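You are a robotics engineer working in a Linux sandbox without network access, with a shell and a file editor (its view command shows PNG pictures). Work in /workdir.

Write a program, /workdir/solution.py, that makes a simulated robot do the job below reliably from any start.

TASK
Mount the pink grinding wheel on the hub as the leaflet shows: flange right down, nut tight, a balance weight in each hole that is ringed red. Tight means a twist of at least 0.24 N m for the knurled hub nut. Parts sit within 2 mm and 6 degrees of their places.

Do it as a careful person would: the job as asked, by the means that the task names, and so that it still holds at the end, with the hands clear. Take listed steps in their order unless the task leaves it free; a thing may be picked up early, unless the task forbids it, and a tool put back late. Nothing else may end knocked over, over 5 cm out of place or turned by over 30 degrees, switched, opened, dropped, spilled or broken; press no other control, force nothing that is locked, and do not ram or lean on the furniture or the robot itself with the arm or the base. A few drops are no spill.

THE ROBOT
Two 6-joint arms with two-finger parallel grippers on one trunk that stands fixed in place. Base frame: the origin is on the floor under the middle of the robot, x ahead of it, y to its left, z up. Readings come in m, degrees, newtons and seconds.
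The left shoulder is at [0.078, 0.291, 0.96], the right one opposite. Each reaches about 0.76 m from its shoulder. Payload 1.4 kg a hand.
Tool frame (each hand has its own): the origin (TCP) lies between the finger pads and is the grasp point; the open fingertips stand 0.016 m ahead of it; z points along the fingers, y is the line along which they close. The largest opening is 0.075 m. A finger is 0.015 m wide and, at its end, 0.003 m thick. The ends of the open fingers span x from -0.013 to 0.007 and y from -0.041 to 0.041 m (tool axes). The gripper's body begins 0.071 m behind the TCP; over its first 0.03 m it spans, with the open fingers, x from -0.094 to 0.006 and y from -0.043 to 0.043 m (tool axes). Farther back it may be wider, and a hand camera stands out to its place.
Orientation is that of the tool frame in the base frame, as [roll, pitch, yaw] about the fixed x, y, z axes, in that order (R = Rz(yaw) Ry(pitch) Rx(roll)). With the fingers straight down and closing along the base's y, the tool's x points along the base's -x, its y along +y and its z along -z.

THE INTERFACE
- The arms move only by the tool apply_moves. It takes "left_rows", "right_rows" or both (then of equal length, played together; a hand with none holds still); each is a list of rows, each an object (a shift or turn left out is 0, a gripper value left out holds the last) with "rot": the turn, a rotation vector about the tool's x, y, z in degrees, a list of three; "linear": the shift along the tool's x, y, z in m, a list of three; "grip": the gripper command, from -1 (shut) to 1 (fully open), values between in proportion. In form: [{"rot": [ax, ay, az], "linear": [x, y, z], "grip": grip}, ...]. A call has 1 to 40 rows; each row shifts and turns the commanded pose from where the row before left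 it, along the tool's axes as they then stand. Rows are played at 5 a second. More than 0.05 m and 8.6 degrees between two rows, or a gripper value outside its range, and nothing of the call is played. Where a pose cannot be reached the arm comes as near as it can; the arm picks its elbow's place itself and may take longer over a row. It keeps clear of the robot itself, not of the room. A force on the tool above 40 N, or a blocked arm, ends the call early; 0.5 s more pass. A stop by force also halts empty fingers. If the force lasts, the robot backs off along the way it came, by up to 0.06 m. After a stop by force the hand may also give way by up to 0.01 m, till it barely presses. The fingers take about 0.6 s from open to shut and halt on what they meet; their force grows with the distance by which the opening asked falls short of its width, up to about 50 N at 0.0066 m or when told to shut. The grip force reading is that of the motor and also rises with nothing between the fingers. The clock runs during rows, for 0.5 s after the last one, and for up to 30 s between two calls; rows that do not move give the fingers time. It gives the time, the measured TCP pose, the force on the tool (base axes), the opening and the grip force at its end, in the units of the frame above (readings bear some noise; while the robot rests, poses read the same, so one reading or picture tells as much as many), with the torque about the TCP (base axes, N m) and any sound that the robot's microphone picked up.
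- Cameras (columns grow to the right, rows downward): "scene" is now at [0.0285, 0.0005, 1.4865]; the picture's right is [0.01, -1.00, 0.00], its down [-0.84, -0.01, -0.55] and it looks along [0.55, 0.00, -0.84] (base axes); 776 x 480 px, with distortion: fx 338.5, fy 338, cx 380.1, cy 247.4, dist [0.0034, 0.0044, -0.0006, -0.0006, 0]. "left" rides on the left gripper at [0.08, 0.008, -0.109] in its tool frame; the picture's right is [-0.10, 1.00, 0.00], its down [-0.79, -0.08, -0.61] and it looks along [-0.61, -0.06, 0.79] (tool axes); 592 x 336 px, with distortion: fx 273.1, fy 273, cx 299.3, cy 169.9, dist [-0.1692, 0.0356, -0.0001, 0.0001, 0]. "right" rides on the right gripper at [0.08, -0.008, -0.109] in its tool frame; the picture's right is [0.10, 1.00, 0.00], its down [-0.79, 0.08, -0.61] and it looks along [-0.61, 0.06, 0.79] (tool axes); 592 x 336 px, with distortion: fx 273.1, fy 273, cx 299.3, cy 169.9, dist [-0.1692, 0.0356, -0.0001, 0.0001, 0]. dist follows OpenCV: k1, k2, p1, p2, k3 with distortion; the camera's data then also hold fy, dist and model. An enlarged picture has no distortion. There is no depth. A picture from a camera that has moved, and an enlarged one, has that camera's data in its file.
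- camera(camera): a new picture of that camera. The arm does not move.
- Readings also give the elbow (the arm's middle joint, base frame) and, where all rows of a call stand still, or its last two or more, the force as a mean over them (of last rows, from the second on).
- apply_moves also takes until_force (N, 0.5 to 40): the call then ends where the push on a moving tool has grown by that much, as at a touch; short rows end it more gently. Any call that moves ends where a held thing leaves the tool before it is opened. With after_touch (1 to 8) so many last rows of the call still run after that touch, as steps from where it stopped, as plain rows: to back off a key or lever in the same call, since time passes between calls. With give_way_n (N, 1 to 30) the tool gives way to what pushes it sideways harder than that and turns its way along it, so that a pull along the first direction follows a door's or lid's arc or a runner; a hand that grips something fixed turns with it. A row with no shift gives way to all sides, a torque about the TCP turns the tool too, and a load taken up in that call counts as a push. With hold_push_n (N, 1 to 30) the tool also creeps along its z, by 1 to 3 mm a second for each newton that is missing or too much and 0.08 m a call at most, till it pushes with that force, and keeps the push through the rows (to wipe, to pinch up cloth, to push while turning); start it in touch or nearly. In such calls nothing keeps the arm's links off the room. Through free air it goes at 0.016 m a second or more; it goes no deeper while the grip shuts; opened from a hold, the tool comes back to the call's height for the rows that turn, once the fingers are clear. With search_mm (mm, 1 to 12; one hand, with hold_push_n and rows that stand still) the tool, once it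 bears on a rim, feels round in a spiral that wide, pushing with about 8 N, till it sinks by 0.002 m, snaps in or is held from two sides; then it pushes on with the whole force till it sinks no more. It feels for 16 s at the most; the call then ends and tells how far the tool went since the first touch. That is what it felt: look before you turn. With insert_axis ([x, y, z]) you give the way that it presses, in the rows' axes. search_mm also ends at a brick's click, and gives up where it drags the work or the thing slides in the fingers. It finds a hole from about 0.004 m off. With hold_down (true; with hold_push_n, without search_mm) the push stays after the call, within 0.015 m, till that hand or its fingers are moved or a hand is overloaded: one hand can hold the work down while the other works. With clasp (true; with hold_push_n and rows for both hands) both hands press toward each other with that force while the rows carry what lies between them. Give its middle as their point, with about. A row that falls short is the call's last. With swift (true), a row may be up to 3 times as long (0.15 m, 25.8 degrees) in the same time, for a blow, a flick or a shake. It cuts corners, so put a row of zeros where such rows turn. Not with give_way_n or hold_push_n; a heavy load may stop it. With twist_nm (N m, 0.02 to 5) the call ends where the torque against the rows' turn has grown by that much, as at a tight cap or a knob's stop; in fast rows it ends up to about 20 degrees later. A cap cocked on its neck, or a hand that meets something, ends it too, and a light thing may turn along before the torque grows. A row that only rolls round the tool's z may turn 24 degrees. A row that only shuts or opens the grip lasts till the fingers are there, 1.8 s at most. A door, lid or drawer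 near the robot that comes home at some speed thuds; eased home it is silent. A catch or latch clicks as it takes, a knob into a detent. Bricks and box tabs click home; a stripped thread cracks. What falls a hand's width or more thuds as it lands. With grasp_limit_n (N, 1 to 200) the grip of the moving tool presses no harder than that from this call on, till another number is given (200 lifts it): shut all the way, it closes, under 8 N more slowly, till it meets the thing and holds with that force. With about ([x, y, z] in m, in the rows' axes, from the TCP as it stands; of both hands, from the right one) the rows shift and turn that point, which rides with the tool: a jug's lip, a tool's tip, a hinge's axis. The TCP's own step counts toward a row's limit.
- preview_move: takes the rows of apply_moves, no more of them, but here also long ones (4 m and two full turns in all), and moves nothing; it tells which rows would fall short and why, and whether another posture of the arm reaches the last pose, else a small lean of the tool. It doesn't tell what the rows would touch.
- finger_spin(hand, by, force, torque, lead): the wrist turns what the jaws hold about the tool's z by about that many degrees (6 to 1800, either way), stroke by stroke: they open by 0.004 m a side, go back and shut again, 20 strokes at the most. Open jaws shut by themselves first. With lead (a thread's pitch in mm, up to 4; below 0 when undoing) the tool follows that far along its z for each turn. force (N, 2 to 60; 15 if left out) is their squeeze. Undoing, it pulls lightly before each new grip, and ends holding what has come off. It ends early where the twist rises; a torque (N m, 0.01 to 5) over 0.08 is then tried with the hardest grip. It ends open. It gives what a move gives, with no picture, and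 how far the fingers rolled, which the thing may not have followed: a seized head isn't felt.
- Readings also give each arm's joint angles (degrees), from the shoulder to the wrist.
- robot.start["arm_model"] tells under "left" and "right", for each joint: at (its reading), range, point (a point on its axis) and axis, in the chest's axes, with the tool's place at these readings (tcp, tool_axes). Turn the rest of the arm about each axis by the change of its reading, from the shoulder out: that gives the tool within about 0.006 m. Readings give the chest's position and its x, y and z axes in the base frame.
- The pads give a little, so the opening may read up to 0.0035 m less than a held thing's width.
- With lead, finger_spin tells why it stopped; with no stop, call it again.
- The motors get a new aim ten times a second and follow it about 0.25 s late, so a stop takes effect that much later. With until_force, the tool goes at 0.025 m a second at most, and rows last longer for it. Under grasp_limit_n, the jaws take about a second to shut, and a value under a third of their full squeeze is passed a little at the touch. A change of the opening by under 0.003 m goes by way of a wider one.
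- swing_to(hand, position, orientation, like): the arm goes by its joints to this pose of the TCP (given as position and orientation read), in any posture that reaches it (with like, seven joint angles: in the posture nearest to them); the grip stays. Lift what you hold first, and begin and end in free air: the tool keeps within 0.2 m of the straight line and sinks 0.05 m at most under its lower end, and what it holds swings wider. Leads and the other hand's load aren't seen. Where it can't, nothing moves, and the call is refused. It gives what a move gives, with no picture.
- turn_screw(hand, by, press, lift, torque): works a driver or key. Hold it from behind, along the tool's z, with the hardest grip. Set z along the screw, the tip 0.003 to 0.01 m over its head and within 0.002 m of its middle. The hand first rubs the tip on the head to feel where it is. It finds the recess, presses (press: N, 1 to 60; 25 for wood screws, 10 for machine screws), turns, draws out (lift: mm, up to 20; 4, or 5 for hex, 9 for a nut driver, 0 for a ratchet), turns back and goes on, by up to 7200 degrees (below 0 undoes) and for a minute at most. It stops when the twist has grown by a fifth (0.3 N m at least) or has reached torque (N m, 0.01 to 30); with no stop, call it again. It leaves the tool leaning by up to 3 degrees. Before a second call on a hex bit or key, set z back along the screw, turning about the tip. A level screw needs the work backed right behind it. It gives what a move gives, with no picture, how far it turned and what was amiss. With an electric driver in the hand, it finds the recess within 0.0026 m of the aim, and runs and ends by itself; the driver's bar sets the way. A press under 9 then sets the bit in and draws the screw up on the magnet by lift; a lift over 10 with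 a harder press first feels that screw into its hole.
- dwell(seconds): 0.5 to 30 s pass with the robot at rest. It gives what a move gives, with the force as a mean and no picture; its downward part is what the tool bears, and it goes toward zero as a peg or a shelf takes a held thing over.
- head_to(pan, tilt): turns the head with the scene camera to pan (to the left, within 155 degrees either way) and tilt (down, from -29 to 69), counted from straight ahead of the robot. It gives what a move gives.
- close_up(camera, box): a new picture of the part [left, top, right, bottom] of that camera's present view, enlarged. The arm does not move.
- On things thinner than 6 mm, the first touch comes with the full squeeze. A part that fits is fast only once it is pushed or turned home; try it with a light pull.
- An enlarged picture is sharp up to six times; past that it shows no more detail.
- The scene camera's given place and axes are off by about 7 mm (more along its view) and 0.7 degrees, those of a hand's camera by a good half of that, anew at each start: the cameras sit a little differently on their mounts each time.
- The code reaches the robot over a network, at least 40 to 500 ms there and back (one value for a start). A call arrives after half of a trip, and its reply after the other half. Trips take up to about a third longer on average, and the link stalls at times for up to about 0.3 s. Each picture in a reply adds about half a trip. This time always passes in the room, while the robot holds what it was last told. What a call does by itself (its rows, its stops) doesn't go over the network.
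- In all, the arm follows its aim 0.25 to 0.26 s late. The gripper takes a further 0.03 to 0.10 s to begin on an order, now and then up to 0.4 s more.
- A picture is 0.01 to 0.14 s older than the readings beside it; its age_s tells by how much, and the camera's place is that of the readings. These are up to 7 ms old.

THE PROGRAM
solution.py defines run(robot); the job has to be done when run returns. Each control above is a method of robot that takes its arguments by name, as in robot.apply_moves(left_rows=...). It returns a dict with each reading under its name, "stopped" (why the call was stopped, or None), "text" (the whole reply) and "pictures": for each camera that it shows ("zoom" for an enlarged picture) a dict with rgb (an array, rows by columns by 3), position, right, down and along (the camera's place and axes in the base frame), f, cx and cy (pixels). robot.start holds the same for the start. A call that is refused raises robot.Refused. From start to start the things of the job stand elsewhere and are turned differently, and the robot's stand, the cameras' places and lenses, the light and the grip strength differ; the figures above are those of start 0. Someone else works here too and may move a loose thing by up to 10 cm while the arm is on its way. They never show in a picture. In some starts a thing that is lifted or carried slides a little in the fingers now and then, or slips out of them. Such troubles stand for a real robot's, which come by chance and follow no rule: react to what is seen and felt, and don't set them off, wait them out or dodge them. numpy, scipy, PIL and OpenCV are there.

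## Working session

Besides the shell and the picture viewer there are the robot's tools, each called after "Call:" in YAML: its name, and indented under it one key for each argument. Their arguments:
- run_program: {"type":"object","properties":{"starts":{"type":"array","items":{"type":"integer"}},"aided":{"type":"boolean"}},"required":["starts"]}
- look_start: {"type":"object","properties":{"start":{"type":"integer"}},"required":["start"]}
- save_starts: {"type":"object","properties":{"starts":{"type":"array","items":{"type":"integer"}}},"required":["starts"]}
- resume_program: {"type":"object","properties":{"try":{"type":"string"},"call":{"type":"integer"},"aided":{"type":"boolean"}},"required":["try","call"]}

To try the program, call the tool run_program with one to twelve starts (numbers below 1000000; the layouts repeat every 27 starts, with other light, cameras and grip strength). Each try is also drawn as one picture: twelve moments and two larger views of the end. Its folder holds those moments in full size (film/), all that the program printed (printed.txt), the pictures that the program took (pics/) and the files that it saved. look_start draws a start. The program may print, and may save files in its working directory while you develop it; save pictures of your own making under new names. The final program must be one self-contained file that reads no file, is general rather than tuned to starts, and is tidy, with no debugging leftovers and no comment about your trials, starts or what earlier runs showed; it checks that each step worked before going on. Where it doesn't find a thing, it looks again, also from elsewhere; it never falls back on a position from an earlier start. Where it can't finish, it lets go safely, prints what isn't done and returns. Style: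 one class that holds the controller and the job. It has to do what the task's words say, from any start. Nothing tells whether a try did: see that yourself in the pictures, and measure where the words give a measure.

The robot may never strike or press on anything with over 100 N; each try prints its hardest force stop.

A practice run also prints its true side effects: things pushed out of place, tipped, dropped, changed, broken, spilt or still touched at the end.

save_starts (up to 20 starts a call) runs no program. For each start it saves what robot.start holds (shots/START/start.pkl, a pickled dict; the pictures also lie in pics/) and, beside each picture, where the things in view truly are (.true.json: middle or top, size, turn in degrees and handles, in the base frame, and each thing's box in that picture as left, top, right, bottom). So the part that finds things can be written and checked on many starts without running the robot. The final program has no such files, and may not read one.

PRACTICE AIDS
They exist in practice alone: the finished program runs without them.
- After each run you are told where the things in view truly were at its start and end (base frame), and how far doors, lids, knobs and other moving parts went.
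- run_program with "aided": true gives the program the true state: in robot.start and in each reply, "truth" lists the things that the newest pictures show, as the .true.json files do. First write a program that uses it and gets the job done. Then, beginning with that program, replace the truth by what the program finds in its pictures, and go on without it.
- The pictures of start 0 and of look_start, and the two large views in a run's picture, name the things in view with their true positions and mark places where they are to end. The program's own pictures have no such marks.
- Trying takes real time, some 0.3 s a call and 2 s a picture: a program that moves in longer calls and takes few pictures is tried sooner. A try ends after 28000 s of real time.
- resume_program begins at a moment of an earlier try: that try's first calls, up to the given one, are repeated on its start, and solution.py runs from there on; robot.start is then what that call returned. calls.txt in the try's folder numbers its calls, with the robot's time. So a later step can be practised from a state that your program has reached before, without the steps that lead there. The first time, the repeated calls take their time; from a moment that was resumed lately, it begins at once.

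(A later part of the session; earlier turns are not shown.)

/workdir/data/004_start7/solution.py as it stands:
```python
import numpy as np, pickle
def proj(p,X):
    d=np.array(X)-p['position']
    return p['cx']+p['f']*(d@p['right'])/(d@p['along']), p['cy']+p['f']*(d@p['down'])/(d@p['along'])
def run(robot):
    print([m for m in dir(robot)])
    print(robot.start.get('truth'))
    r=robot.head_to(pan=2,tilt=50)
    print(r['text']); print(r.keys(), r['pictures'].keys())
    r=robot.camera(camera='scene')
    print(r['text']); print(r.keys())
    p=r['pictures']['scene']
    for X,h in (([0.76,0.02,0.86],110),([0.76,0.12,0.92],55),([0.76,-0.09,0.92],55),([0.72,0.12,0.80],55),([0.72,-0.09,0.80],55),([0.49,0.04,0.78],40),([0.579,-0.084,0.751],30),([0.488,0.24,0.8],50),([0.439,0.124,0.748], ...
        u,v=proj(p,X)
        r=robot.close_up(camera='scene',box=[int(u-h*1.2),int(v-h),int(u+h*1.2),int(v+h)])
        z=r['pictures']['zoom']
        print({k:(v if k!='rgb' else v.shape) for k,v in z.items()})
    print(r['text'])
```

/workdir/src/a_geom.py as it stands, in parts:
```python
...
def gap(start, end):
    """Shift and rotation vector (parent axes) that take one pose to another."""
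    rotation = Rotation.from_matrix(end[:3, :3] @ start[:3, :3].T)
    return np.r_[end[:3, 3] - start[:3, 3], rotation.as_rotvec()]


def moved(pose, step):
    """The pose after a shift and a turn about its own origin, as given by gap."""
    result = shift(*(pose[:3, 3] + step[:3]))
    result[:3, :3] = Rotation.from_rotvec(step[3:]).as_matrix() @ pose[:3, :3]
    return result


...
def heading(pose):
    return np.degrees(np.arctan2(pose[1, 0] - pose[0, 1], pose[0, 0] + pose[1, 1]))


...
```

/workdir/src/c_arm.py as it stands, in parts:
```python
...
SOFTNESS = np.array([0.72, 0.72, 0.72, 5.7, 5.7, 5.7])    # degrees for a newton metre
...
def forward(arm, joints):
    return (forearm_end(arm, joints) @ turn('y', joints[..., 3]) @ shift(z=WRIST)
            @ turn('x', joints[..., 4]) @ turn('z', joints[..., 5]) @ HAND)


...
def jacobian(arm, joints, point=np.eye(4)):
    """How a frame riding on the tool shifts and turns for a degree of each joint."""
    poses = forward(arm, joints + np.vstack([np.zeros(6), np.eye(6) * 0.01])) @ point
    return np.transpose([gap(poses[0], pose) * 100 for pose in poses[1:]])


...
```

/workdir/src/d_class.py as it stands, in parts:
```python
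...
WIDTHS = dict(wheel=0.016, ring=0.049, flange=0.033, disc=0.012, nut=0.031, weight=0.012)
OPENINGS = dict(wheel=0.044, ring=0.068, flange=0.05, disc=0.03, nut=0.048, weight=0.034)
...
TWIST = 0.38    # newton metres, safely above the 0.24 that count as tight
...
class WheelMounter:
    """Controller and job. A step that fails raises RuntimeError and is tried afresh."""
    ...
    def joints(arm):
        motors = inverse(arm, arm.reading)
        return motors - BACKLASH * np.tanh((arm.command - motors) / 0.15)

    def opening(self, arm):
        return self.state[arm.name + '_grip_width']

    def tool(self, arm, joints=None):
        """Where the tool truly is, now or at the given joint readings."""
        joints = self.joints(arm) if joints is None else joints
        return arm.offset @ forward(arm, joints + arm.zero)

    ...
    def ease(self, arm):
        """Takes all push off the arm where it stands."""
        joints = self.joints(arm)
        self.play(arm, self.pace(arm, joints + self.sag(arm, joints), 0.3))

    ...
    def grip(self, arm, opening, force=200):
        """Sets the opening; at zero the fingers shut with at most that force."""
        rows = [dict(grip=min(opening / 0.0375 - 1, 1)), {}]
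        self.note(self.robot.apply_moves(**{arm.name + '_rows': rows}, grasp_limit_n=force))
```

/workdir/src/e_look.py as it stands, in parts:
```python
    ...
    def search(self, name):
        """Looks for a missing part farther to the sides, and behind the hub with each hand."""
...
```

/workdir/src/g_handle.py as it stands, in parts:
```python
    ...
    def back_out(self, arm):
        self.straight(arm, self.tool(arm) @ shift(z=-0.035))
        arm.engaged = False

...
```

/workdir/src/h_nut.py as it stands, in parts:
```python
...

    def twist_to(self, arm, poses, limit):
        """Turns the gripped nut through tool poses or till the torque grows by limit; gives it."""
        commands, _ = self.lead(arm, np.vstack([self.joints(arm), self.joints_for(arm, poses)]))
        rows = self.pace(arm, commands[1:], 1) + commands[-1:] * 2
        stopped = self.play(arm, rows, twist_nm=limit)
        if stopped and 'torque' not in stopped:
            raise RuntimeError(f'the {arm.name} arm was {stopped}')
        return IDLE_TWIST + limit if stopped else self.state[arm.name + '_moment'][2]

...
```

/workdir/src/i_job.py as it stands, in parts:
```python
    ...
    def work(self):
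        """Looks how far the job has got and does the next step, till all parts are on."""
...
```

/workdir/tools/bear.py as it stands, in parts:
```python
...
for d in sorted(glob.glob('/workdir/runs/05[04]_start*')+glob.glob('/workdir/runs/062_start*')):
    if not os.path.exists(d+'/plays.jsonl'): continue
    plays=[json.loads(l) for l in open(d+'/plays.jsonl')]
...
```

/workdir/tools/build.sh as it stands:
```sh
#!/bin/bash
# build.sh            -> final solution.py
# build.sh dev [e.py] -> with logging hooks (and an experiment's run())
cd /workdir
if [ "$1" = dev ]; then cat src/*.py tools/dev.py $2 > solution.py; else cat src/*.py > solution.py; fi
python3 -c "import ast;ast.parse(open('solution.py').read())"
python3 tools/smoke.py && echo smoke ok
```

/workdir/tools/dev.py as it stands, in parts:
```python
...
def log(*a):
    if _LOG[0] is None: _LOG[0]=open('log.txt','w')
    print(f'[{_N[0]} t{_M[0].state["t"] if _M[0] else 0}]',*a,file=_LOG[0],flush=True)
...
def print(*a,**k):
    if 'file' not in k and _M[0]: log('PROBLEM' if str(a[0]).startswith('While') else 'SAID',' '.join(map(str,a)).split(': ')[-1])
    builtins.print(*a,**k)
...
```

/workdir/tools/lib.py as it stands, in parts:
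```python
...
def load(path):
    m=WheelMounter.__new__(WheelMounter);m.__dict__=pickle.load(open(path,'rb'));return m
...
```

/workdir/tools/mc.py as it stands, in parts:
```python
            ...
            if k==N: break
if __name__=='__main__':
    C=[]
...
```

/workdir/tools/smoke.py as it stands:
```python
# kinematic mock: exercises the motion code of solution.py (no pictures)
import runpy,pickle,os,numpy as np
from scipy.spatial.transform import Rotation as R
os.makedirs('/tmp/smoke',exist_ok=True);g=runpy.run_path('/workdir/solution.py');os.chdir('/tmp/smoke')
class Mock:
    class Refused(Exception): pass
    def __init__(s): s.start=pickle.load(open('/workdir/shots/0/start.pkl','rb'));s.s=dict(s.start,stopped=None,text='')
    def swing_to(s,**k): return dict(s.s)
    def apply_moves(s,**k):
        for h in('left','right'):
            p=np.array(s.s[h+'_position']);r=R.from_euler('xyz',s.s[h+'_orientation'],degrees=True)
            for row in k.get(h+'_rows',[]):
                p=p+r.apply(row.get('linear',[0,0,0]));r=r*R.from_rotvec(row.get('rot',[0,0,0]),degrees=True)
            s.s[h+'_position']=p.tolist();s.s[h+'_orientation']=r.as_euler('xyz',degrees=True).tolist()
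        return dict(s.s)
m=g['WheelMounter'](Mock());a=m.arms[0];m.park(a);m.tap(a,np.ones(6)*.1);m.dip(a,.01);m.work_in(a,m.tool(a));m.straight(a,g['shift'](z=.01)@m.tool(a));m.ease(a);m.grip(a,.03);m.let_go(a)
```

View /workdir/runs/085_start198/film.png

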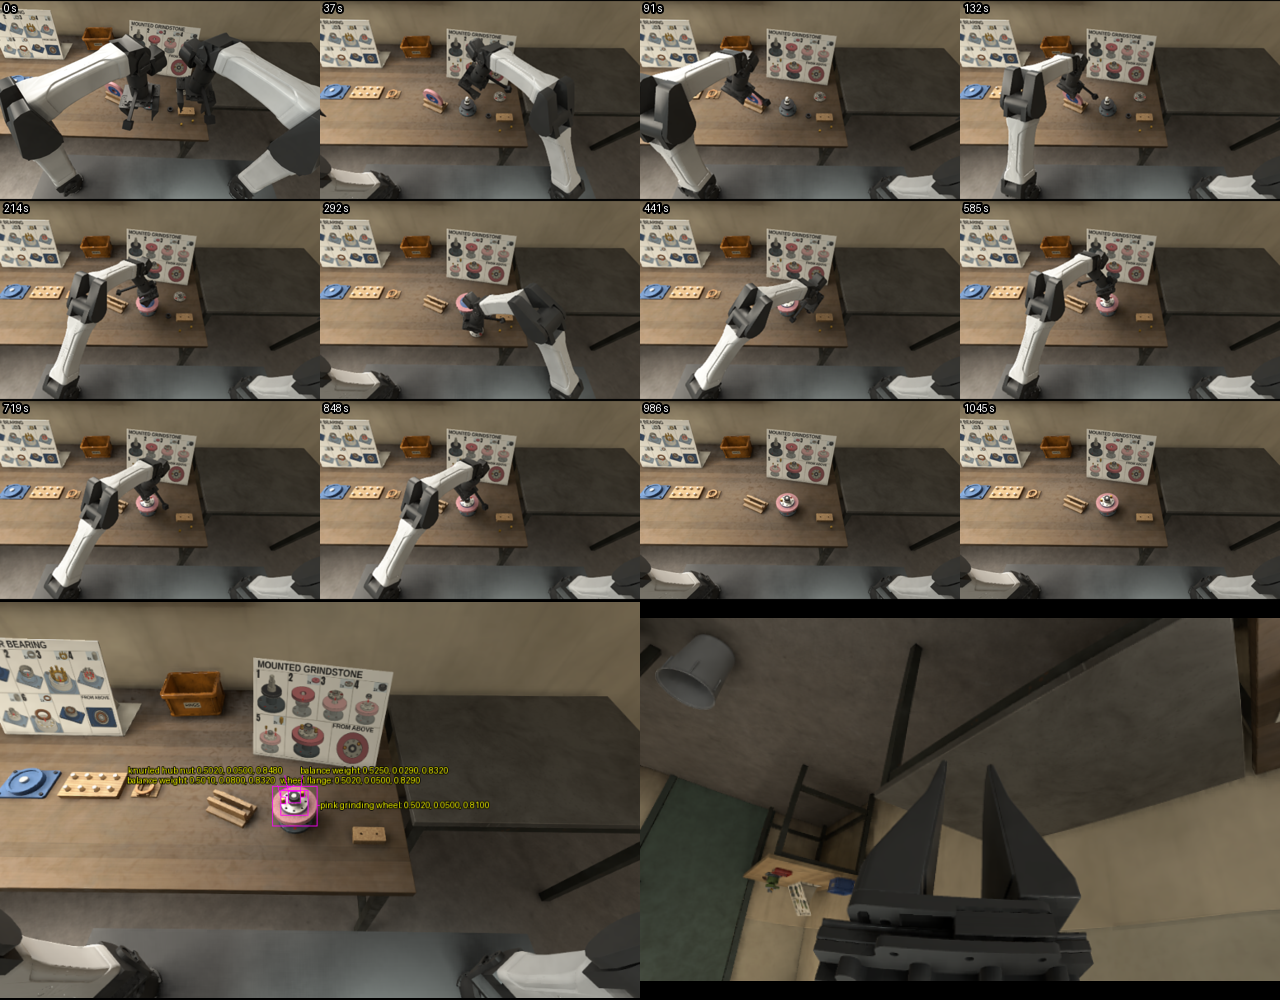

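```bash
cd /workdir; for s in 206 204 198; do echo == $s; grep -h "TWIST" runs/085_start$s/log.txt | awk '{h=$NF; if(h!=l){printf "\n h%s:",h; l=h}; printf " %s%s",($4>1?"*":""),$5}' | tail -9; echo; done; ls runs/085_start206 | grep -v "fit\|cp"; cat runs/085_start206/printed.txt
```

```text
== 206
 h7.4: *0.09
 h6.5: *0.13
 h5.3: *0.34
 h4.4: 0.11 0.1 0.13 0.11 0.14 0.11 0.1 0.05 0.13 0.13 0.1 0.06 0.13 0.11 0.11 0.11 0.13 0.11 0.1 0.08 0.11 0.09 0.1 0.13 0.12 0.12 0.1 0.16 0.14 0.1 0.09 0.11 0.12 0.12 0.13 0.14 0.12 0.13 0.11 0.16 0.12 0.12 0.15 0.11 0.09 0.1 0.08 0.08 0.08 0.11 0.14 0.14 0.1 0.12 0.09 0.09 0.11 0.09 0.11 0.08
 h3.4: *0.11
 h2.6: *0.11
 h1.7: *0.1
 h0.8: *0.34
 h0.2: 0.45 0.46 0.18 0.24 0.27 0.32 0.38 0.33 0.44 0.46 0.5
== 204
 h7.4: *0.11
 h6.3: *0.09
 h5.4: *0.09
 h4.4: *0.09
 h3.5: *0.09
 h2.4: *0.1
 h1.5: *0.09
 h0.5: *0.34
 h-0.0: 0.4 0.31 0.45 0.42 0.44 0.5
== 198
 h4.8: *0.08
 h4.1: *0.08
 h3.6: *0.12
 h3.0: *0.07
 h2.4: *0.1
 h1.8: *0.13
 h1.2: *0.08
 h0.6: *0.09
 h-0.0: *0.34 0.44 0.57
calls.txt
film
film.png
log.txt
pics
plays.jsonl
printed.txt
solution.py
While mounting the flange: the flange is not where it was.
The nut took a twist of 0.40 N m.
Done: wheel, flange, nut and both weights are mounted.
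```

```bash
cd /workdir; cat > tools/nutlog.py <<'EOF'
import json,sys,glob,pickle
exec(open('/workdir/src/a_geom.py').read());exec(open('/workdir/src/c_arm.py').read())
def rows(d):
    P=[json.loads(l) for l in open(d+'/plays.jsonl')]
    i=[k for k,p in enumerate(P) if p['who']=='twist_to' and len(p['cmds'])>9][-1]
    j=[k for k,p in enumerate(P) if p['who']=='twist_to'][-1]
    return P[i:j+2]
if __name__=='__main__':
  for d in sys.argv[1:]:
    print('==',d)
    for p in rows('/workdir/runs/'+d):
        arm=SimpleNamespace(base=np.zeros(3))
        a,b,c=[forward(arm,np.array(q)) for q in(p['before'],p['after'],p['cmds'][-1])]
        lag=np.subtract(p['cmds'][-1],p['after'])-p['bias']
        J=jacobian(arm,np.array(p['after']))*180/np.pi
        W=np.linalg.solve(J.T,lag/SOFTNESS)
        print(p['n'],p['who'][:5],'dyaw %.1f'%-np.degrees(gap(a,b)[5]),'lag',lag.round(1),'Wz %.2f'%-W[5],p['stopped'],p['F'],p['M'])
EOF
python3 tools/nutlog.py 085_start206 085_start198 085_start203 085_start207 085_start208
```

```text
== 085_start206
491 twist dyaw 128.8 lag [ -2.8 -10.5  16.5   0.5   1.8  94.8] Wz 14.75 True [4.3, -1.0, 1.2] [-0.01, 0.07, -0.05]
492 ease dyaw 0.0 lag [ 0.1 -0.   0.1 -0.1  0.1  0. ] Wz -0.00 False [4.2, -1.3, 0.4] [0.02, 0.06, -0.04]
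494 follo dyaw -128.9 lag [-0.2  0.4 -0.7  0.6  0.3 -0.3] Wz 0.21 False [-0.5, 0.2, -0.7] [0.03, -0.06, 0.0]
498 twist dyaw 1.9 lag [ 0.4  2.3 -1.4  0.6  1.1  3. ] Wz 1.33 False [-11.5, 1.5, 0.2] [0.01, -0.44, 0.45]
499 twist dyaw 3.2 lag [ 0.4  2.3 -1.3 -1.  -0.1  3.5] Wz 1.42 False [-9.5, 1.3, 0.9] [0.03, 0.01, 0.46]
500 twist dyaw 4.7 lag [ 0.3  2.3 -1.3 -0.9 -1.1  2.5] Wz 1.25 False [-7.0, 2.0, 0.6] [0.01, 0.66, 0.18]
501 twist dyaw 3.6 lag [-0.   2.2 -1.3 -0.1 -0.2  2.6] Wz 1.28 False [-7.6, 2.3, 0.4] [0.03, 0.56, 0.24]
502 twist dyaw 4.0 lag [-0.1  2.1 -1.1 -1.  -1.2  2.3] Wz 1.15 False [-9.3, 2.7, 0.7] [-0.05, 0.35, 0.27]
503 twist dyaw 2.8 lag [ 0.   2.3 -1.3 -1.  -1.1  3.4] Wz 1.45 False [-7.1, 2.0, 1.3] [0.05, 0.77, 0.32]
504 twist dyaw 3.3 lag [-0.2  2.4 -1.5 -0.8 -0.2  3.6] Wz 1.61 False [-6.9, 1.3, 0.2] [0.18, 0.72, 0.38]
505 twist dyaw 4.6 lag [-0.3  2.2 -1.2 -0.1 -1.2  3. ] Wz 1.37 False [-11.3, 2.2, -0.3] [-0.05, -0.05, 0.33]
506 twist dyaw 2.6 lag [-0.1  2.4 -1.6 -0.8 -0.3  4.1] Wz 1.73 False [-8.4, 0.1, 0.3] [0.2, 0.68, 0.44]
507 twist dyaw 4.2 lag [-0.4  2.  -0.8 -0.5 -1.2  3.5] Wz 1.29 False [-9.2, 1.4, 0.0] [0.0, 0.09, 0.46]
508 twist dyaw 3.0 lag [-0.4  2.3 -1.3 -0.9 -1.2  4.3] Wz 1.65 False [-8.1, 1.3, 0.1] [0.09, 0.43, 0.5]
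509 ease dyaw 0.4 lag [ 0.2  0.1  0.1 -0.1 -0.1 -0.2] Wz -0.08 False [5.9, -1.0, 1.1] [0.18, 0.39, -0.09]
== 085_start198
577 twist dyaw 20.6 lag [ 11.5   9.4 -14.2  16.   55.2 127.3] Wz 10.07 True [5.0, -3.0, 1.2] [0.33, 0.2, -0.04]
578 ease dyaw -0.0 lag [-0.   0.  -0.   0.   0.1 -0.1] Wz -0.03 False [5.7, -4.1, 0.9] [0.36, 0.3, 0.07]
580 follo dyaw -20.9 lag [ 0.3  0.1 -0.9  0.6  0.2  0.5] Wz -1.37 False [4.6, -4.0, 0.1] [-0.03, 0.04, 0.0]
583 tap dyaw 0.1 lag [-0.   1.9 -1.1  0.2 -0.4 -0.1] Wz -3.04 False [-7.0, 6.2, -1.5] [-0.02, -0.01, -0.04]
586 follo dyaw 0.0 lag [-0.   0.1 -0.6  0.3  0.2 -0.1] Wz -1.01 False [1.3, -1.2, 0.1] [0.04, 0.04, -0.01]
589 tap dyaw 0.5 lag [ 0.  -0.   0.3 -0.1 -0.  -0.5] Wz 0.39 False [2.0, -0.9, 0.4] [0.01, 0.05, -0.05]
593 twist dyaw 1.6 lag [-0.1 -2.1  0.8 -1.4  1.4  3.3] Wz 3.59 False [8.5, -7.3, -0.5] [-0.11, -0.17, 0.44]
594 twist dyaw 3.8 lag [-0.1 -1.6  0.  -0.6  1.5  3.3] Wz 1.86 False [6.7, -5.1, 0.1] [0.19, 0.18, 0.57]
595 ease dyaw 0.0 lag [ 0.  -0.1 -0.  -0.   0.1 -0. ] Wz 0.05 False [3.3, -2.9, 0.0] [0.13, 0.12, 0.04]
== 085_start203
391 twist dyaw 126.0 lag [ 1.2  1.8 -0.3  0.6  1.2  3.2] Wz 2.44 True [0.9, 0.1, -0.9] [0.01, -0.07, -0.09]
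392 ease dyaw 0.0 lag [ 0.   0.1 -0.1  0.1  0.   0. ] Wz 0.21 False [-1.0, -1.3, -0.9] [-0.01, -0.01, -0.02]
394 follo dyaw -126.5 lag [ 0.  -0.8  1.4 -0.7  0.2  0.3] Wz 3.08 False [3.9, 1.2, 0.3] [0.02, 0.03, -0.02]
398 twist dyaw 2.2 lag [ 0.8 -2.2  1.8 -2.3  1.6  3.1] Wz 5.32 False [12.4, 4.0, 1.2] [-0.04, 0.25, 0.51]
399 ease dyaw 0.1 lag [ 0.1  0.  -0.3  0.1  0.   0.1] Wz -0.46 False [1.4, 1.5, 0.6] [-0.1, 0.12, 0.06]
== 085_start207
411 twist dyaw 56.7 lag [  6.2  16.9 -28.3  34.1  33.1  97.7] Wz 15.45 True [-7.1, 5.1, 1.2] [-0.08, -0.1, -0.11]
412 ease dyaw 0.1 lag [ 0.1  0.  -0.   0.   0.1 -0. ] Wz 0.01 False [-4.2, 3.0, -0.9] [-0.07, -0.12, -0.06]
414 follo dyaw -57.0 lag [-0.2 -0.4  0.6 -0.4 -0.2 -0. ] Wz 0.77 False [0.8, -0.9, -0.5] [0.0, -0.03, 0.0]
418 twist dyaw 1.5 lag [ 0.1 -2.2  1.3 -1.5  1.5  3.7] Wz 3.10 False [9.8, -7.2, -0.4] [0.26, 0.26, 0.59]
419 ease dyaw 0.0 lag [ 0.   0.1 -0.4  0.2  0.   0. ] Wz -0.46 False [1.8, -1.2, -0.4] [0.15, 0.22, 0.11]
== 085_start208
329 twist dyaw 86.8 lag [ -7.6 -13.9  22.   -9.8  -0.9 139. ] Wz 18.92 True [-2.7, 0.9, 0.6] [-0.08, -0.13, -0.06]
330 ease dyaw -0.2 lag [-0.2 -0.   0.  -0.  -0.   0. ] Wz 0.02 False [-2.9, 1.2, -0.2] [-0.02, -0.12, -0.07]
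332 follo dyaw -87.0 lag [-0.2 -0.3  0.2 -0.3 -0.4  0.3] Wz -0.08 False [-1.3, 0.1, -0.8] [0.0, 0.02, 0.0]
336 twist dyaw 2.1 lag [-0.1  1.8 -1.1 -1.7 -1.1  3. ] Wz 1.18 False [-9.6, 3.3, 1.4] [-0.21, -0.01, 0.38]
337 twist dyaw 3.0 lag [-0.   1.9 -1.3 -1.6 -1.   3.9] Wz 1.47 False [-7.5, 2.5, 0.8] [-0.08, 0.34, 0.48]
338 ease dyaw 0.2 lag [ 0.   0.1  0.1 -0.1  0.1 -0.1] Wz -0.04 False [-0.6, 0.7, -0.1] [-0.04, -0.05, 0.01]
```

```bash
cd /workdir; cat > /tmp/e.py <<'EOF'

class Enough(Exception): pass
def _stroke(self, arm, poses, enough):
    self.grip(arm, 0)
    if abs(self.opening(arm) - WIDTHS['nut']) > 0.003:
        raise RuntimeError('the fingers missed the nut')
    steps = [[moved(a, gap(a, b) * share)] for a, b in zip(poses, poses[1:]) for share in (0.5, 1)]
    after=0
    def yaw():
        r=self.robot.camera(camera=arm.name);t=r.get('truth') or []
        t=t['things'] if isinstance(t,dict) else t
        return [(x['yaw'],x['centre'][2]) for x in t if x['name'].endswith('nut')]
    if enough: log('NUT0',yaw())
    for part in steps if enough else [poses[1:]]:
        torque = self.twist_to(arm, part, 4 if enough else TWIST / 2)
        if enough and (after or torque>enough): after+=1
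        if enough and (torque>.2 or after): log('NUT',after,round(torque,2),'l6 %.1f'%(arm.command-self.joints(arm))[5],'tool %.1f'%heading(self.tool(arm)@inv(poses[0])),yaw(),self.state[arm.name+'_wrist_force'],self.state[arm.name+'_moment'])
        if after>24 or torque>2.2: break
    self.ease(arm)
    self.grip(arm, OPENINGS['nut'])
    if after:
        log('NUT1',yaw());self.back_out(arm);raise Enough()
    return torque
WheelMounter.stroke=_stroke
def run(robot):
    try: WheelMounter(robot).work()
    except Enough: pass
EOF
tools/build.sh dev /tmp/e.py; cp /tmp/e.py tools/e_overtwist.py; cat shots/0/pics/*scene*.true.json | python3 -c "
import json,sys
t=json.load(sys.stdin);t=t['things'] if isinstance(t,dict) else t
print([x for x in t if 'nut' in x['name']])"
```

```text
smoke ok
[{'name': 'knurled hub nut', 'centre': [0.41, 0.051, 0.748], 'size': [0.031, 0.031, 0.016], 'yaw': -154.0, 'tilt': 0, 'foot_top_z': [0.74, 0.756], 'box': [357, 277, 370, 290]}]
```

Call:
run_program:
  starts: [198,199,202,203,206,207,208,195]
  aided: true

```text
start 198: the program ran to its end; ended at 869 s after 615 calls; force stops 0; side effects: none; picture: runs/086_start198/film.png
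truly, at the start (base frame, m): pink grinding wheel middle [0.529, 0.245, 0.814], turned -116.0 degrees; wheel flange middle [0.596, -0.147, 0.751], turned 77.0 degrees; balance weight middle [0.36, -0.128, 0.751], turned 48.0 degrees; balance weight middle [0.382, -0.191, 0.751], turned -119.0 degrees; knurled hub nut middle [0.454, -0.071, 0.748], turned -172.0 degrees; small beech block middle [0.442, -0.16, 0.751], turned -90.0 degrees; wheel cradle middle [0.529, 0.245, 0.762], turned -116.0 degrees
truly, at the end (base frame, m): pink grinding wheel middle [0.502, 0.05, 0.81], turned 129.0 degrees; wheel flange middle [0.502, 0.05, 0.829], turned -93.0 degrees; balance weight middle [0.36, -0.128, 0.751], turned 48.0 degrees; balance weight middle [0.382, -0.191, 0.751], turned -119.0 degrees; knurled hub nut middle [0.502, 0.05, 0.848], turned 128.0 degrees; wheel cradle middle [0.53, 0.244, 0.762], turned -116.0 degrees; small beech block middle [0.442, -0.16, 0.751], turned -90.0 degrees; leaflet middle [0.823, -0.014, 0.873], turned -99.0 degrees
While mounting the flange: the flange is not where it was.

start 199: the program ran to its end; ended at 807 s after 547 calls; force stops 0; side effects: none; picture: runs/086_start199/film.png
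truly, at the start (base frame, m): pink grinding wheel middle [0.549, 0.112, 0.814], turned -50.0 degrees; wheel flange middle [0.56, -0.177, 0.751], turned 122.0 degrees; balance weight middle [0.451, -0.181, 0.751], turned -179.0 degrees; balance weight middle [0.504, -0.302, 0.751], turned -17.0 degrees; knurled hub nut middle [0.352, -0.051, 0.748], turned 42.0 degrees; small beech block middle [0.442, -0.26, 0.751], turned -90.0 degrees; wheel cradle middle [0.549, 0.112, 0.762], turned -50.0 degrees
truly, at the end (base frame, m): pink grinding wheel middle [0.502, -0.05, 0.81], turned -51.0 degrees; wheel flange middle [0.502, -0.05, 0.829], turned -93.0 degrees; balance weight middle [0.451, -0.181, 0.751], turned -179.0 degrees; balance weight middle [0.504, -0.302, 0.751], turned -17.0 degrees; knurled hub nut middle [0.502, -0.05, 0.848], turned -45.0 degrees; wheel cradle middle [0.551, 0.113, 0.762], turned -50.0 degrees; small beech block middle [0.442, -0.26, 0.751], turned -90.0 degrees; leaflet middle [0.829, -0.114, 0.873], turned -73.0 degrees
While mounting the flange: the flange slipped out of the fingers.

start 202: the program ran to its end; ended at 651 s after 392 calls; force stops 0; side effects: none; picture: runs/086_start202/film.png
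truly, at the start (base frame, m): pink grinding wheel middle [0.416, 0.332, 0.814], turned -117.0 degrees; wheel flange middle [0.554, -0.006, 0.751], turned -45.0 degrees; balance weight middle [0.299, 0.0, 0.751], turned 98.0 degrees; balance weight middle [0.327, -0.109, 0.751], turned -15.0 degrees; knurled hub nut middle [0.302, 0.065, 0.748], turned -109.0 degrees; small beech block middle [0.392, -0.06, 0.751], turned -90.0 degrees; wheel cradle middle [0.416, 0.332, 0.762], turned -117.0 degrees
truly, at the end (base frame, m): pink grinding wheel middle [0.452, 0.15, 0.81], turned 127.0 degrees; wheel flange middle [0.452, 0.15, 0.829], turned -94.0 degrees; balance weight middle [0.299, 0.0, 0.751], turned 98.0 degrees; balance weight middle [0.327, -0.109, 0.751], turned -15.0 degrees; knurled hub nut middle [0.452, 0.15, 0.848], turned -178.0 degrees; wheel cradle middle [0.416, 0.332, 0.762], turned -117.0 degrees; small beech block middle [0.392, -0.06, 0.751], turned -90.0 degrees; leaflet middle [0.786, 0.21, 0.873], turned -92.0 degrees

start 203: the program ran to its end; ended at 762 s after 586 calls; force stops 0; side effects: none; picture: runs/086_start203/film.png
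truly, at the start (base frame, m): pink grinding wheel middle [0.381, 0.17, 0.814], turned -108.0 degrees; wheel flange middle [0.627, -0.083, 0.751], turned -137.0 degrees; balance weight middle [0.367, -0.113, 0.751], turned -31.0 degrees; balance weight middle [0.373, -0.233, 0.751], turned -139.0 degrees; knurled hub nut middle [0.411, -0.061, 0.748], turned -4.0 degrees; wheel cradle middle [0.381, 0.17, 0.762], turned -108.0 degrees; small beech block middle [0.442, -0.21, 0.751], turned -90.0 degrees
truly, at the end (base frame, m): pink grinding wheel middle [0.502, 0.0, 0.81], turned 125.0 degrees; wheel flange middle [0.502, 0.0, 0.829], turned -90.0 degrees; balance weight middle [0.367, -0.113, 0.751], turned -31.0 degrees; balance weight middle [0.373, -0.233, 0.751], turned -139.0 degrees; knurled hub nut middle [0.502, 0.0, 0.848], turned -4.0 degrees; wheel cradle middle [0.381, 0.17, 0.762], turned -108.0 degrees; small beech block middle [0.442, -0.21, 0.751], turned -90.0 degrees; leaflet middle [0.819, -0.08, 0.873], turned -95.0 degrees
While mounting the nut: the right arm was stopped in row 4 (right hand): the held thing left the tool; the commanded pose is now the measured one.

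start 206: the program ran to its end; ended at 1039 s after 712 calls; force stops 0; side effects: none; picture: runs/086_start206/film.png
truly, at the start (base frame, m): pink grinding wheel middle [0.568, 0.292, 0.814], turned -99.0 degrees; wheel flange middle [0.611, 0.071, 0.751], turned 52.0 degrees; balance weight middle [0.36, -0.04, 0.751], turned 88.0 degrees; balance weight middle [0.392, -0.061, 0.751], turned -75.0 degrees; knurled hub nut middle [0.501, -0.038, 0.748], turned -153.0 degrees; small beech block middle [0.442, -0.06, 0.751], turned -90.0 degrees; wheel cradle middle [0.568, 0.292, 0.762], turned -99.0 degrees
truly, at the end (base frame, m): pink grinding wheel middle [0.502, 0.15, 0.81], turned -91.0 degrees; wheel flange middle [0.502, 0.15, 0.829], turned -89.0 degrees; balance weight middle [0.36, -0.04, 0.751], turned 88.0 degrees; balance weight middle [0.392, -0.061, 0.751], turned -75.0 degrees; knurled hub nut middle [0.502, 0.15, 0.848], turned -130.0 degrees; wheel cradle middle [0.568, 0.292, 0.762], turned -99.0 degrees; small beech block middle [0.442, -0.06, 0.751], turned -90.0 degrees; leaflet middle [0.832, 0.073, 0.873], turned -99.0 degrees
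While mounting the nut: the left arm was stopped in row 4 (left hand): the held thing left the tool; the commanded pose is now the measured one.
While mounting the nut: the left arm was stopped in row 4 (left hand): the held thing left the tool; the commanded pose is now the measured one.

start 207: the program ran to its end; ended at 791 s after 467 calls; force stops 0; side effects: none; picture: runs/086_start207/film.png
truly, at the start (base frame, m): pink grinding wheel middle [0.524, 0.221, 0.814], turned -59.0 degrees; wheel flange middle [0.61, -0.131, 0.751], turned -90.0 degrees; balance weight middle [0.421, -0.092, 0.751], turned -9.0 degrees; balance weight middle [0.398, -0.206, 0.751], turned -166.0 degrees; knurled hub nut middle [0.401, -0.013, 0.748], turned 166.0 degrees; small beech block middle [0.442, -0.16, 0.751], turned -90.0 degrees; wheel cradle middle [0.524, 0.221, 0.762], turned -59.0 degrees
truly, at the end (base frame, m): pink grinding wheel middle [0.502, 0.05, 0.81], turned -63.0 degrees; wheel flange middle [0.502, 0.05, 0.829], turned -90.0 degrees; balance weight middle [0.421, -0.092, 0.751], turned -9.0 degrees; balance weight middle [0.398, -0.206, 0.751], turned -166.0 degrees; knurled hub nut middle [0.502, 0.05, 0.848], turned -179.0 degrees; wheel cradle middle [0.524, 0.222, 0.762], turned -59.0 degrees; small beech block middle [0.442, -0.16, 0.751], turned -90.0 degrees; leaflet middle [0.807, 0.085, 0.873], turned -78.0 degrees

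start 208: the program ran to its end; ended at 726 s after 616 calls; force stops 0; side effects: none; picture: runs/086_start208/film.png
truly, at the start (base frame, m): pink grinding wheel middle [0.52, 0.285, 0.814], turned -95.0 degrees; wheel flange middle [0.539, 0.006, 0.751], turned -152.0 degrees; balance weight middle [0.32, -0.058, 0.751], turned 33.0 degrees; balance weight middle [0.44, -0.074, 0.751], turned 21.0 degrees; knurled hub nut middle [0.291, 0.145, 0.748], turned 133.0 degrees; small beech block middle [0.392, -0.06, 0.751], turned -90.0 degrees; wheel cradle middle [0.52, 0.285, 0.762], turned -95.0 degrees
truly, at the end (base frame, m): pink grinding wheel middle [0.452, 0.15, 0.81], turned -74.0 degrees; wheel flange middle [0.452, 0.15, 0.829], turned -91.0 degrees; balance weight middle [0.32, -0.058, 0.751], turned 33.0 degrees; balance weight middle [0.44, -0.074, 0.751], turned 21.0 degrees; knurled hub nut middle [0.452, 0.15, 0.848], turned 82.0 degrees; wheel cradle middle [0.521, 0.285, 0.762], turned -95.0 degrees; small beech block middle [0.392, -0.06, 0.751], turned -90.0 degrees; leaflet middle [0.787, 0.091, 0.873], turned -87.0 degrees

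start 195: the program ran to its end; ended at 853 s after 516 calls; force stops 0; side effects: none; picture: runs/086_start195/film.png
truly, at the start (base frame, m): pink grinding wheel middle [0.538, 0.259, 0.814], turned -76.0 degrees; wheel flange middle [0.597, -0.054, 0.751], turned -71.0 degrees; balance weight middle [0.434, -0.084, 0.751], turned -133.0 degrees; balance weight middle [0.518, -0.189, 0.751], turned -72.0 degrees; knurled hub nut middle [0.375, 0.043, 0.748], turned -162.0 degrees; wheel cradle middle [0.538, 0.259, 0.762], turned -76.0 degrees; small beech block middle [0.442, -0.16, 0.751], turned -90.0 degrees
truly, at the end (base frame, m): pink grinding wheel middle [0.502, 0.05, 0.81], turned 63.0 degrees; wheel flange middle [0.502, 0.05, 0.829], turned -88.0 degrees; balance weight middle [0.434, -0.084, 0.751], turned -133.0 degrees; balance weight middle [0.518, -0.189, 0.751], turned -72.0 degrees; knurled hub nut middle [0.502, 0.05, 0.848], turned -177.0 degrees; wheel cradle middle [0.537, 0.259, 0.762], turned -76.0 degrees; small beech block middle [0.442, -0.16, 0.751], turned -90.0 degrees; leaflet middle [0.792, 0.115, 0.873], turned -80.0 degrees
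While mounting the wheel: the wheel slipped out of the fingers.
```

```bash
cd /workdir; tools/build.sh; python3 - <<'EOF'
import re,glob
for d in sorted(glob.glob('runs/086_start*')):
    out=[]
    for l in open(d+'/log.txt'):
        m=re.search(r'\] (NUT[01]) \[\(([-\d.]+)',l)
        if m: out.append(f'\n  {m[1]}@{float(m[2]):.0f}')
        m=re.search(r'\] NUT (\d+) ([-\d.]+) l6 ([-\d.]+) tool ([-\d.]+) \[\(([-\d.]+)',l)
        if m: out.append(f"{'!' if m[1]=='1' else ''}{m[2]}@{float(m[5]):.0f}({-float(m[4]):.0f})")
        if 'TEXT' in l and out and 'torque grew' not in l: out.append(l[l.index('TEXT')+17:][:70].strip())
    txt=' '.join(out).split('\n')
    print('==',d,'\n'+'\n'.join(t for t in txt if len(t)>16))
EOF
```

```text
smoke ok
== runs/086_start195 
  NUT0@-172 0.45@-174(2) !0.65@-177(5) 0.91@-177(8) 1.14@-177(10) 1.12@-177(14) 0.98@-177(18) 0.83@-177(22) 0.68@-177(27) 0.53@-177(31) 0.66@-177(34) 1.08@-177(36) 1.28@-177(39) 1.15@-177(44) 1.01@-177(48) 0.96@-177(52) 0.69@-177(57) 0.58@-177(61) 0.66@-177(65) 1.08@-177(67) 1.26@-177(69) 1.18@-177(73) 0.96@-177(78) 0.81@-177(83) 0.71@-177(87) 0.56@-177(92) 0.75@-177(95) 
== runs/086_start198 
  NUT0@-172 0.21@-178(7) 0.25@179(10) 0.3@176(14) 0.27@174(18) 0.35@172(21) 0.36@169(24) 0.43@166(28) 0.39@163(32) 0.45@160(35) !0.55@156(39) 0.56@153(42) 0.62@150(46) 0.68@146(50) 0.76@144(53) 0.86@141(56) 0.94@138(60) 1.04@135(63) 1.03@133(66) 0.89@133(71) 0.84@132(75) 0.69@132(79) 0.58@132(84) 0.4@131(89) 0.53@131(92) 0.69@131(95) 0.85@130(98) 0.93@130(101) 0.85@129(105) 0.81@129(109) 0.69@128(114) 0.56@128(118) 0.49@128(122) 0.46@128(126) 0.64@128(128) 
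== runs/086_start199 
  NUT0@40 0.23@26(14) 0.22@22(18) 0.26@19(21) 0.32@15(25) 0.34@12(28) 0.4@8(32) 0.48@4(36) !0.52@1(39) 0.56@-2(42) 0.66@-6(46) 0.66@-9(49) 0.73@-13(53) 0.79@-16(57) 0.8@-19(60) 0.89@-23(63) 0.96@-26(67) 1.09@-29(70) 1.16@-32(73) 1.24@-36(77) 1.33@-38(80) 1.28@-39(84) 1.15@-40(88) 1.04@-40(93) 0.8@-41(98) 0.76@-41(102) 0.64@-41(106) 0.79@-41(109) 1.14@-42(112) 1.37@-43(115) 1.29@-43(119) 1.15@-44(123) 0.95@-44(127) 
== runs/086_start202 
  NUT0@-126 0.35@-128(2) 0.43@-131(5) 0.49@-134(8) !0.52@-137(12) 0.6@-141(16) 0.61@-143(19) 0.64@-147(23) 0.69@-150(26) 0.7@-152(30) 0.55@-153(34) 0.44@-153(38) 0.6@-154(41) 0.74@-155(44) 0.87@-158(47) 0.91@-161(50) 0.96@-164(53) 1.07@-167(57) 1.06@-170(60) 1.18@-173(63) 1.24@-174(66) 1.07@-175(72) 0.97@-176(76) 0.79@-177(80) 0.77@-177(85) 0.62@-177(89) 0.56@-177(94) 0.8@-178(96) 1.04@-178(98) 
== runs/086_start203 
  NUT0@1 0.43@0(3) 0.48@-4(6) !0.54@-4(10) 0.87@-4(12) 1.22@-4(14) 1.16@-4(18) 1.26@-4(21) 1.11@-4(25) 0.81@-4(30) 0.74@-4(35) 0.55@-4(39) 0.83@-4(42) 1.11@-4(44) 1.21@-4(48) 1.22@-4(51) 0.56@-4(58) 0.7@-4(61) 0.78@-4(65) ['stopped in row 4 (right hand): the held thing left the tool; the com 
  NUT0@-4 !0.54@-4(2) 0.8@-4(4) 1.02@-4(7) 1.12@-4(10) 1.05@-4(14) 0.9@-4(18) 0.79@-4(23) 0.63@-4(27) 0.66@-4(31) 0.85@-4(34) 1.16@-4(36) 1.19@-4(39) 1.06@-4(44) 0.94@-4(48) 0.69@-4(52) 0.73@-4(57) 0.63@-4(61) 0.88@-4(64) 1.22@-4(66) 1.11@-4(70) 0.99@-4(75) 0.9@-4(79) 0.82@-4(83) 0.65@-4(88) 0.64@-4(92) 
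== runs/086_start206 
  NUT0@-124 0.44@-125(2) 0.46@-129(6) !0.6@-130(8) 0.4@-130(13) 0.51@-130(16) 0.79@-130(19) 1.05@-130(20) 0.98@-130(24) 0.91@-130(29) 0.77@-130(33) 0.61@-130(38) 0.38@-130(42) 0.52@-130(46) 0.82@-130(48) 1.05@-130(50) 1.01@-130(53) 0.9@-130(58) 0.38@-130(65) 0.46@-130(68) 0.6@-130(70) ['stopped in row 4 (left hand): the held thing left the tool; the comm 
  NUT0@-129 0.48@-130(1) 0.46@-130(5) 0.5@-130(8) !0.82@-130(10) 1.11@-130(12) 1.06@-130(16) 0.99@-130(20) 0.81@-130(25) 0.69@-130(29) 0.66@-130(33) 0.53@-130(38) 0.8@-130(40) 0.99@-130(42) 1.04@-130(46) 1.05@-130(50) 0.45@-130(57) 0.62@-130(60) 0.69@-130(63) 0.73@-130(66) ['stopped in row 4 (left hand): the held thing left the tool; the comm 
  NUT0@-129 !0.55@-130(1) 0.49@-130(5) 0.48@-130(8) 0.78@-130(11) 1.02@-130(13) 1.06@-130(16) 0.94@-130(21) 0.8@-130(25) 0.66@-130(30) 0.56@-130(34) 0.57@-130(38) 0.79@-130(40) 1.09@-130(42) 1.08@-130(46) 0.99@-130(50) 0.88@-130(54) 0.75@-130(58) 0.59@-130(64) 0.56@-130(67) 0.77@-130(70) 1.1@-130(72) 1.14@-130(75) 1.02@-130(79) 0.86@-130(84) 0.74@-130(89) 
== runs/086_start207 
  NUT0@-174 0.46@-176(1) !0.61@-179(5) 0.47@-179(9) 0.54@-179(13) 0.87@-179(15) 1.08@-179(18) 1.15@-179(21) 1.01@-179(25) 0.83@-179(30) 0.7@-179(34) 0.55@-179(39) 0.52@-179(43) 0.77@-179(45) 1.07@-179(47) 1.16@-179(51) 1.01@-179(55) 0.85@-179(60) 0.71@-179(64) 0.57@-179(69) 0.64@-179(72) 0.8@-179(75) 0.98@-179(78) 1.06@-179(81) 0.97@-179(86) 0.86@-179(90) 0.71@-179(94) 
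== runs/086_start208 
  NUT0@133 0.37@131(1) 0.36@128(5) 0.37@124(9) 0.47@120(13) !0.58@117(16) 0.58@113(20) 0.71@110(23) 0.68@107(26) 0.78@104(29) 0.8@100(33) 0.89@98(36) 1.01@95(39) 1.03@93(42) 0.94@92(46) 0.85@91(50) 0.71@91(55) 0.59@91(60) 0.46@91(64) 0.57@90(68) 0.86@90(70) 1.13@89(72) 1.13@86(75) 1.26@84(78) 1.08@83(83) 0.89@83(88) 0.82@82(92) 0.62@82(97) 0.45@82(102) 0.52@82(105) 
```

```bash
cd /workdir; cat > /tmp/a.py <<'EOF'
import re,glob,pickle
exec(open('/workdir/src/a_geom.py').read())
T={'086':{198:(-172,128),199:(42,-45),202:(-109,-178),203:(-4,-4),206:(-153,-130),207:(166,-179),208:(133,82),195:(-162,-177)},
'085':{198:(-172,-180),199:(42,-1),200:(-146,-129),201:(-75,-76),202:(-109,-140),203:(-4,4),204:(-161,116),205:(168,105),206:(-153,-157),207:(166,-180),208:(133,126),209:(177,169)},
'084':{186:(-134,-127),187:(-43,-49),188:(109,31),189:(-154,-180),190:(-73,-138),191:(57,39),192:(-83,-82),194:(-127,-165),195:(-162,-178),196:(-27,-5),197:(109,104)}}
w=lambda a:(a+180)%360-180
for r in T:
  for s,(a,b) in T[r].items():
    d=f'runs/{r}_start{s}'
    cps=sorted(glob.glob(d+'/cp*_nut.pkl'))
    c=pickle.load(open(cps[0],'rb'))
    L=open(d+'/log.txt').read()
    seg=L[L.index('PLAN nut'):L.index('SCREW')]
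    S=re.findall(r'SIGHT from seat (\[.*?\]) axis (\[.*?\]) yaw ([-\d.]+)',seg)
    y=float(S[-1][2])
    placed=a+y+heading(c['poses']['hub'])-heading(c['poses']['nut'])
    tw=re.findall(r'TWIST \d+ ([-\d.]+)',L)
    print(r,s,'placed %.0f end %d total %.0f'%(w(placed),b,w(placed-b)),S[-1][0],tw[-6:] if r!='086' else '')
EOF
python3 /tmp/a.py
```

```text
086 198 placed -165 end 128 total 67 [-0.5  0.1  9.1] 
086 199 placed 34 end -45 total 79 [ 0.2 -0.1  8.9] 
086 202 placed -101 end -178 total 77 [-0.2  0.3  8.9] 
086 203 placed -4 end -4 total 0 [-0.1 -0.2  9. ] 
086 206 placed -130 end -130 total 0 [-0.1  0.2  8.8] 
086 207 placed -179 end -179 total -0 [-0.2 -0.2  9. ] 
086 208 placed 148 end 82 total 66 [-0.4  0.   9. ] 
086 195 placed -176 end -177 total 1 [-0.4  0.3  9.2] 
085 198 placed -165 end -180 total 15 [-0.4  0.1  9.1] ['0.13', '0.08', '0.09', '0.34', '0.44', '0.57']
085 199 placed -3 end -1 total -2 [0.2 0.1 8.8] ['0.09', '0.11', '0.34', '0.44', '0.46', '0.67']
085 200 placed -101 end -129 total 28 [ 0.3 -0.2  8.7] ['0.34', '0.28', '0.36', '0.45', '0.49', '0.56']
085 201 placed -46 end -76 total 30 [-0.5 -0.1  9.3] ['0.27', '0.31', '0.32', '0.43', '0.42', '0.5']
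085 202 placed -101 end -140 total 39 [-0.2  0.3  8.9] ['0.24', '0.38', '0.44', '0.45', '0.47', '0.55']
085 203 placed 3 end 4 total -1 [-0.1 -0.3  9. ] ['0.1', '0.11', '0.12', '0.15', '0.34', '0.51']
085 204 placed 153 end 116 total 37 [-0.8  0.3  9.3] ['0.4', '0.31', '0.45', '0.42', '0.44', '0.5']
085 205 placed 129 end 105 total 24 [-0.3  0.4  9.1] ['0.25', '0.33', '0.29', '0.37', '0.42', '0.54']
085 206 placed -130 end -157 total 27 [-0.3  0.1  8.9] ['0.32', '0.38', '0.33', '0.44', '0.46', '0.5']
085 207 placed -180 end -180 total 0 [-0.4 -0.1  9. ] ['0.08', '0.11', '0.12', '0.09', '0.34', '0.59']
085 208 placed 148 end 126 total 22 [-0.5  0.2  9.9] ['0.08', '0.08', '0.1', '0.34', '0.38', '0.48']
085 209 placed -153 end 169 total 38 [ 0.1 -0.   8.8] ['0.3', '0.39', '0.4', '0.44', '0.46', '0.56']
084 186 placed -127 end -127 total 0 [-0.2  0.4  9. ] ['0.11', '0.1', '0.34', '0.34', '0.44', '0.53']
084 187 placed -20 end -49 total 29 [-0.6 -0.1  9.1] ['0.39', '0.17', '0.21', '0.33', '0.49', '0.59']
084 188 placed 71 end 31 total 40 [-0.3  0.2  9. ] ['0.17', '0.34', '0.23', '0.35', '0.42', '0.56']
084 189 placed -177 end -180 total 3 [-0.9  0.2  9.2] ['0.12', '0.13', '0.09', '0.09', '0.34', '0.6']
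084 190 placed -110 end -138 total 28 [-0.1 -0.1  8.9] ['0.11', '0.14', '0.34', '0.2', '0.36', '0.49']
084 191 placed 72 end 39 total 33 [-0.6  0.2  9.2] ['0.09', '0.12', '0.34', '0.24', '0.47', '0.66']
084 192 placed -45 end -82 total 37 [-0.1  0.2  9. ] ['0.11', '0.07', '0.09', '0.34', '0.3', '0.48']
084 194 placed -135 end -165 total 30 [-1.  -0.9  9.3] ['0.46', '0.17', '0.22', '0.41', '0.48', '0.63']
084 195 placed -178 end -178 total 0 [-0.3  0.2  9.2] ['0.07', '0.1', '0.12', '0.34', '0.46', '1.11']
084 196 placed -4 end -5 total 1 [-0.2 -0.1  8.9] ['0.13', '0.11', '0.12', '0.34', '0.48', '0.63']
084 197 placed 138 end 104 total 34 [-0.3  0.3  9. ] ['0.12', '0.15', '0.34', '0.27', '0.48', '0.53']
```

```bash
cd /workdir; for s in 207 202; do echo == $s; ls runs/086_start$s/cp*; grep -h "TWIST [0-9][0-9]\|grip (0\|NUT0" runs/086_start$s/log.txt | tail -12 | cut -c1-100; done; tail -3 runs/086_start207/calls.txt | cut -c1-300
```

```text
== 207
runs/086_start207/cp0015_wheel.pkl
runs/086_start207/cp0109_wheel.pkl
runs/086_start207/cp0132_flange.pkl
runs/086_start207/cp0215_nut.pkl
runs/086_start207/cp0270_nut.pkl
[382 t670.8]   grip (0,) 0.0308 53.1
[383 t680.2]   TWIST 20 0.07 Mz 0.07 nut h 1.2
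[385 t683.0]   grip (0.048,) 0.0477 0.0
[389 t692.1]   grip (0,) 0.0308 53.3
[390 t700.7]   TWIST 20 0.11 Mz 0.11 nut h 0.6
[392 t703.5]   grip (0.048,) 0.0478 0.1
[402 t719.1]   grip (0,) 0.0309 53.3
[404 t724.2]   TWIST 20 0.34 Mz 0.0 nut h -0.0
[406 t726.8]   grip (0.048,) 0.0479 0.0
[410 t732.9]   grip (0,) 0.0307 53.1
[411 t732.9] NUT0 [(-174.0, 0.848)]
[465 t788.5]   grip (0.048,) 0.0477 0.0
== 202
runs/086_start202/cp0014_wheel.pkl
runs/086_start202/cp0106_flange.pkl
runs/086_start202/cp0192_nut.pkl
runs/086_start202/cp0241_nut.pkl
[309 t525.1]   grip (0,) 0.0302 54.4
[310 t534.8]   TWIST 31 0.11 Mz 0.11 nut h 2.6
[312 t537.5]   grip (0.048,) 0.0483 0.1
[316 t548.2]   grip (0,) 0.0308 54.2
[317 t559.5]   TWIST 31 0.1 Mz 0.1 nut h 1.7
[319 t562.0]   grip (0.048,) 0.0477 0.1
[323 t572.8]   grip (0,) 0.0308 54.0
[325 t579.1]   TWIST 31 0.34 Mz -0.01 nut h 0.6
[327 t581.7]   grip (0.048,) 0.048 0.0
[331 t588.4]   grip (0,) 0.0308 53.7
[332 t588.4] NUT0 [(-126.0, 0.848)]
[390 t648.4]   grip (0.048,) 0.0482 0.0
465 788.5 s apply_moves
466 788.8 s camera
467 791.3 s apply_moves
```

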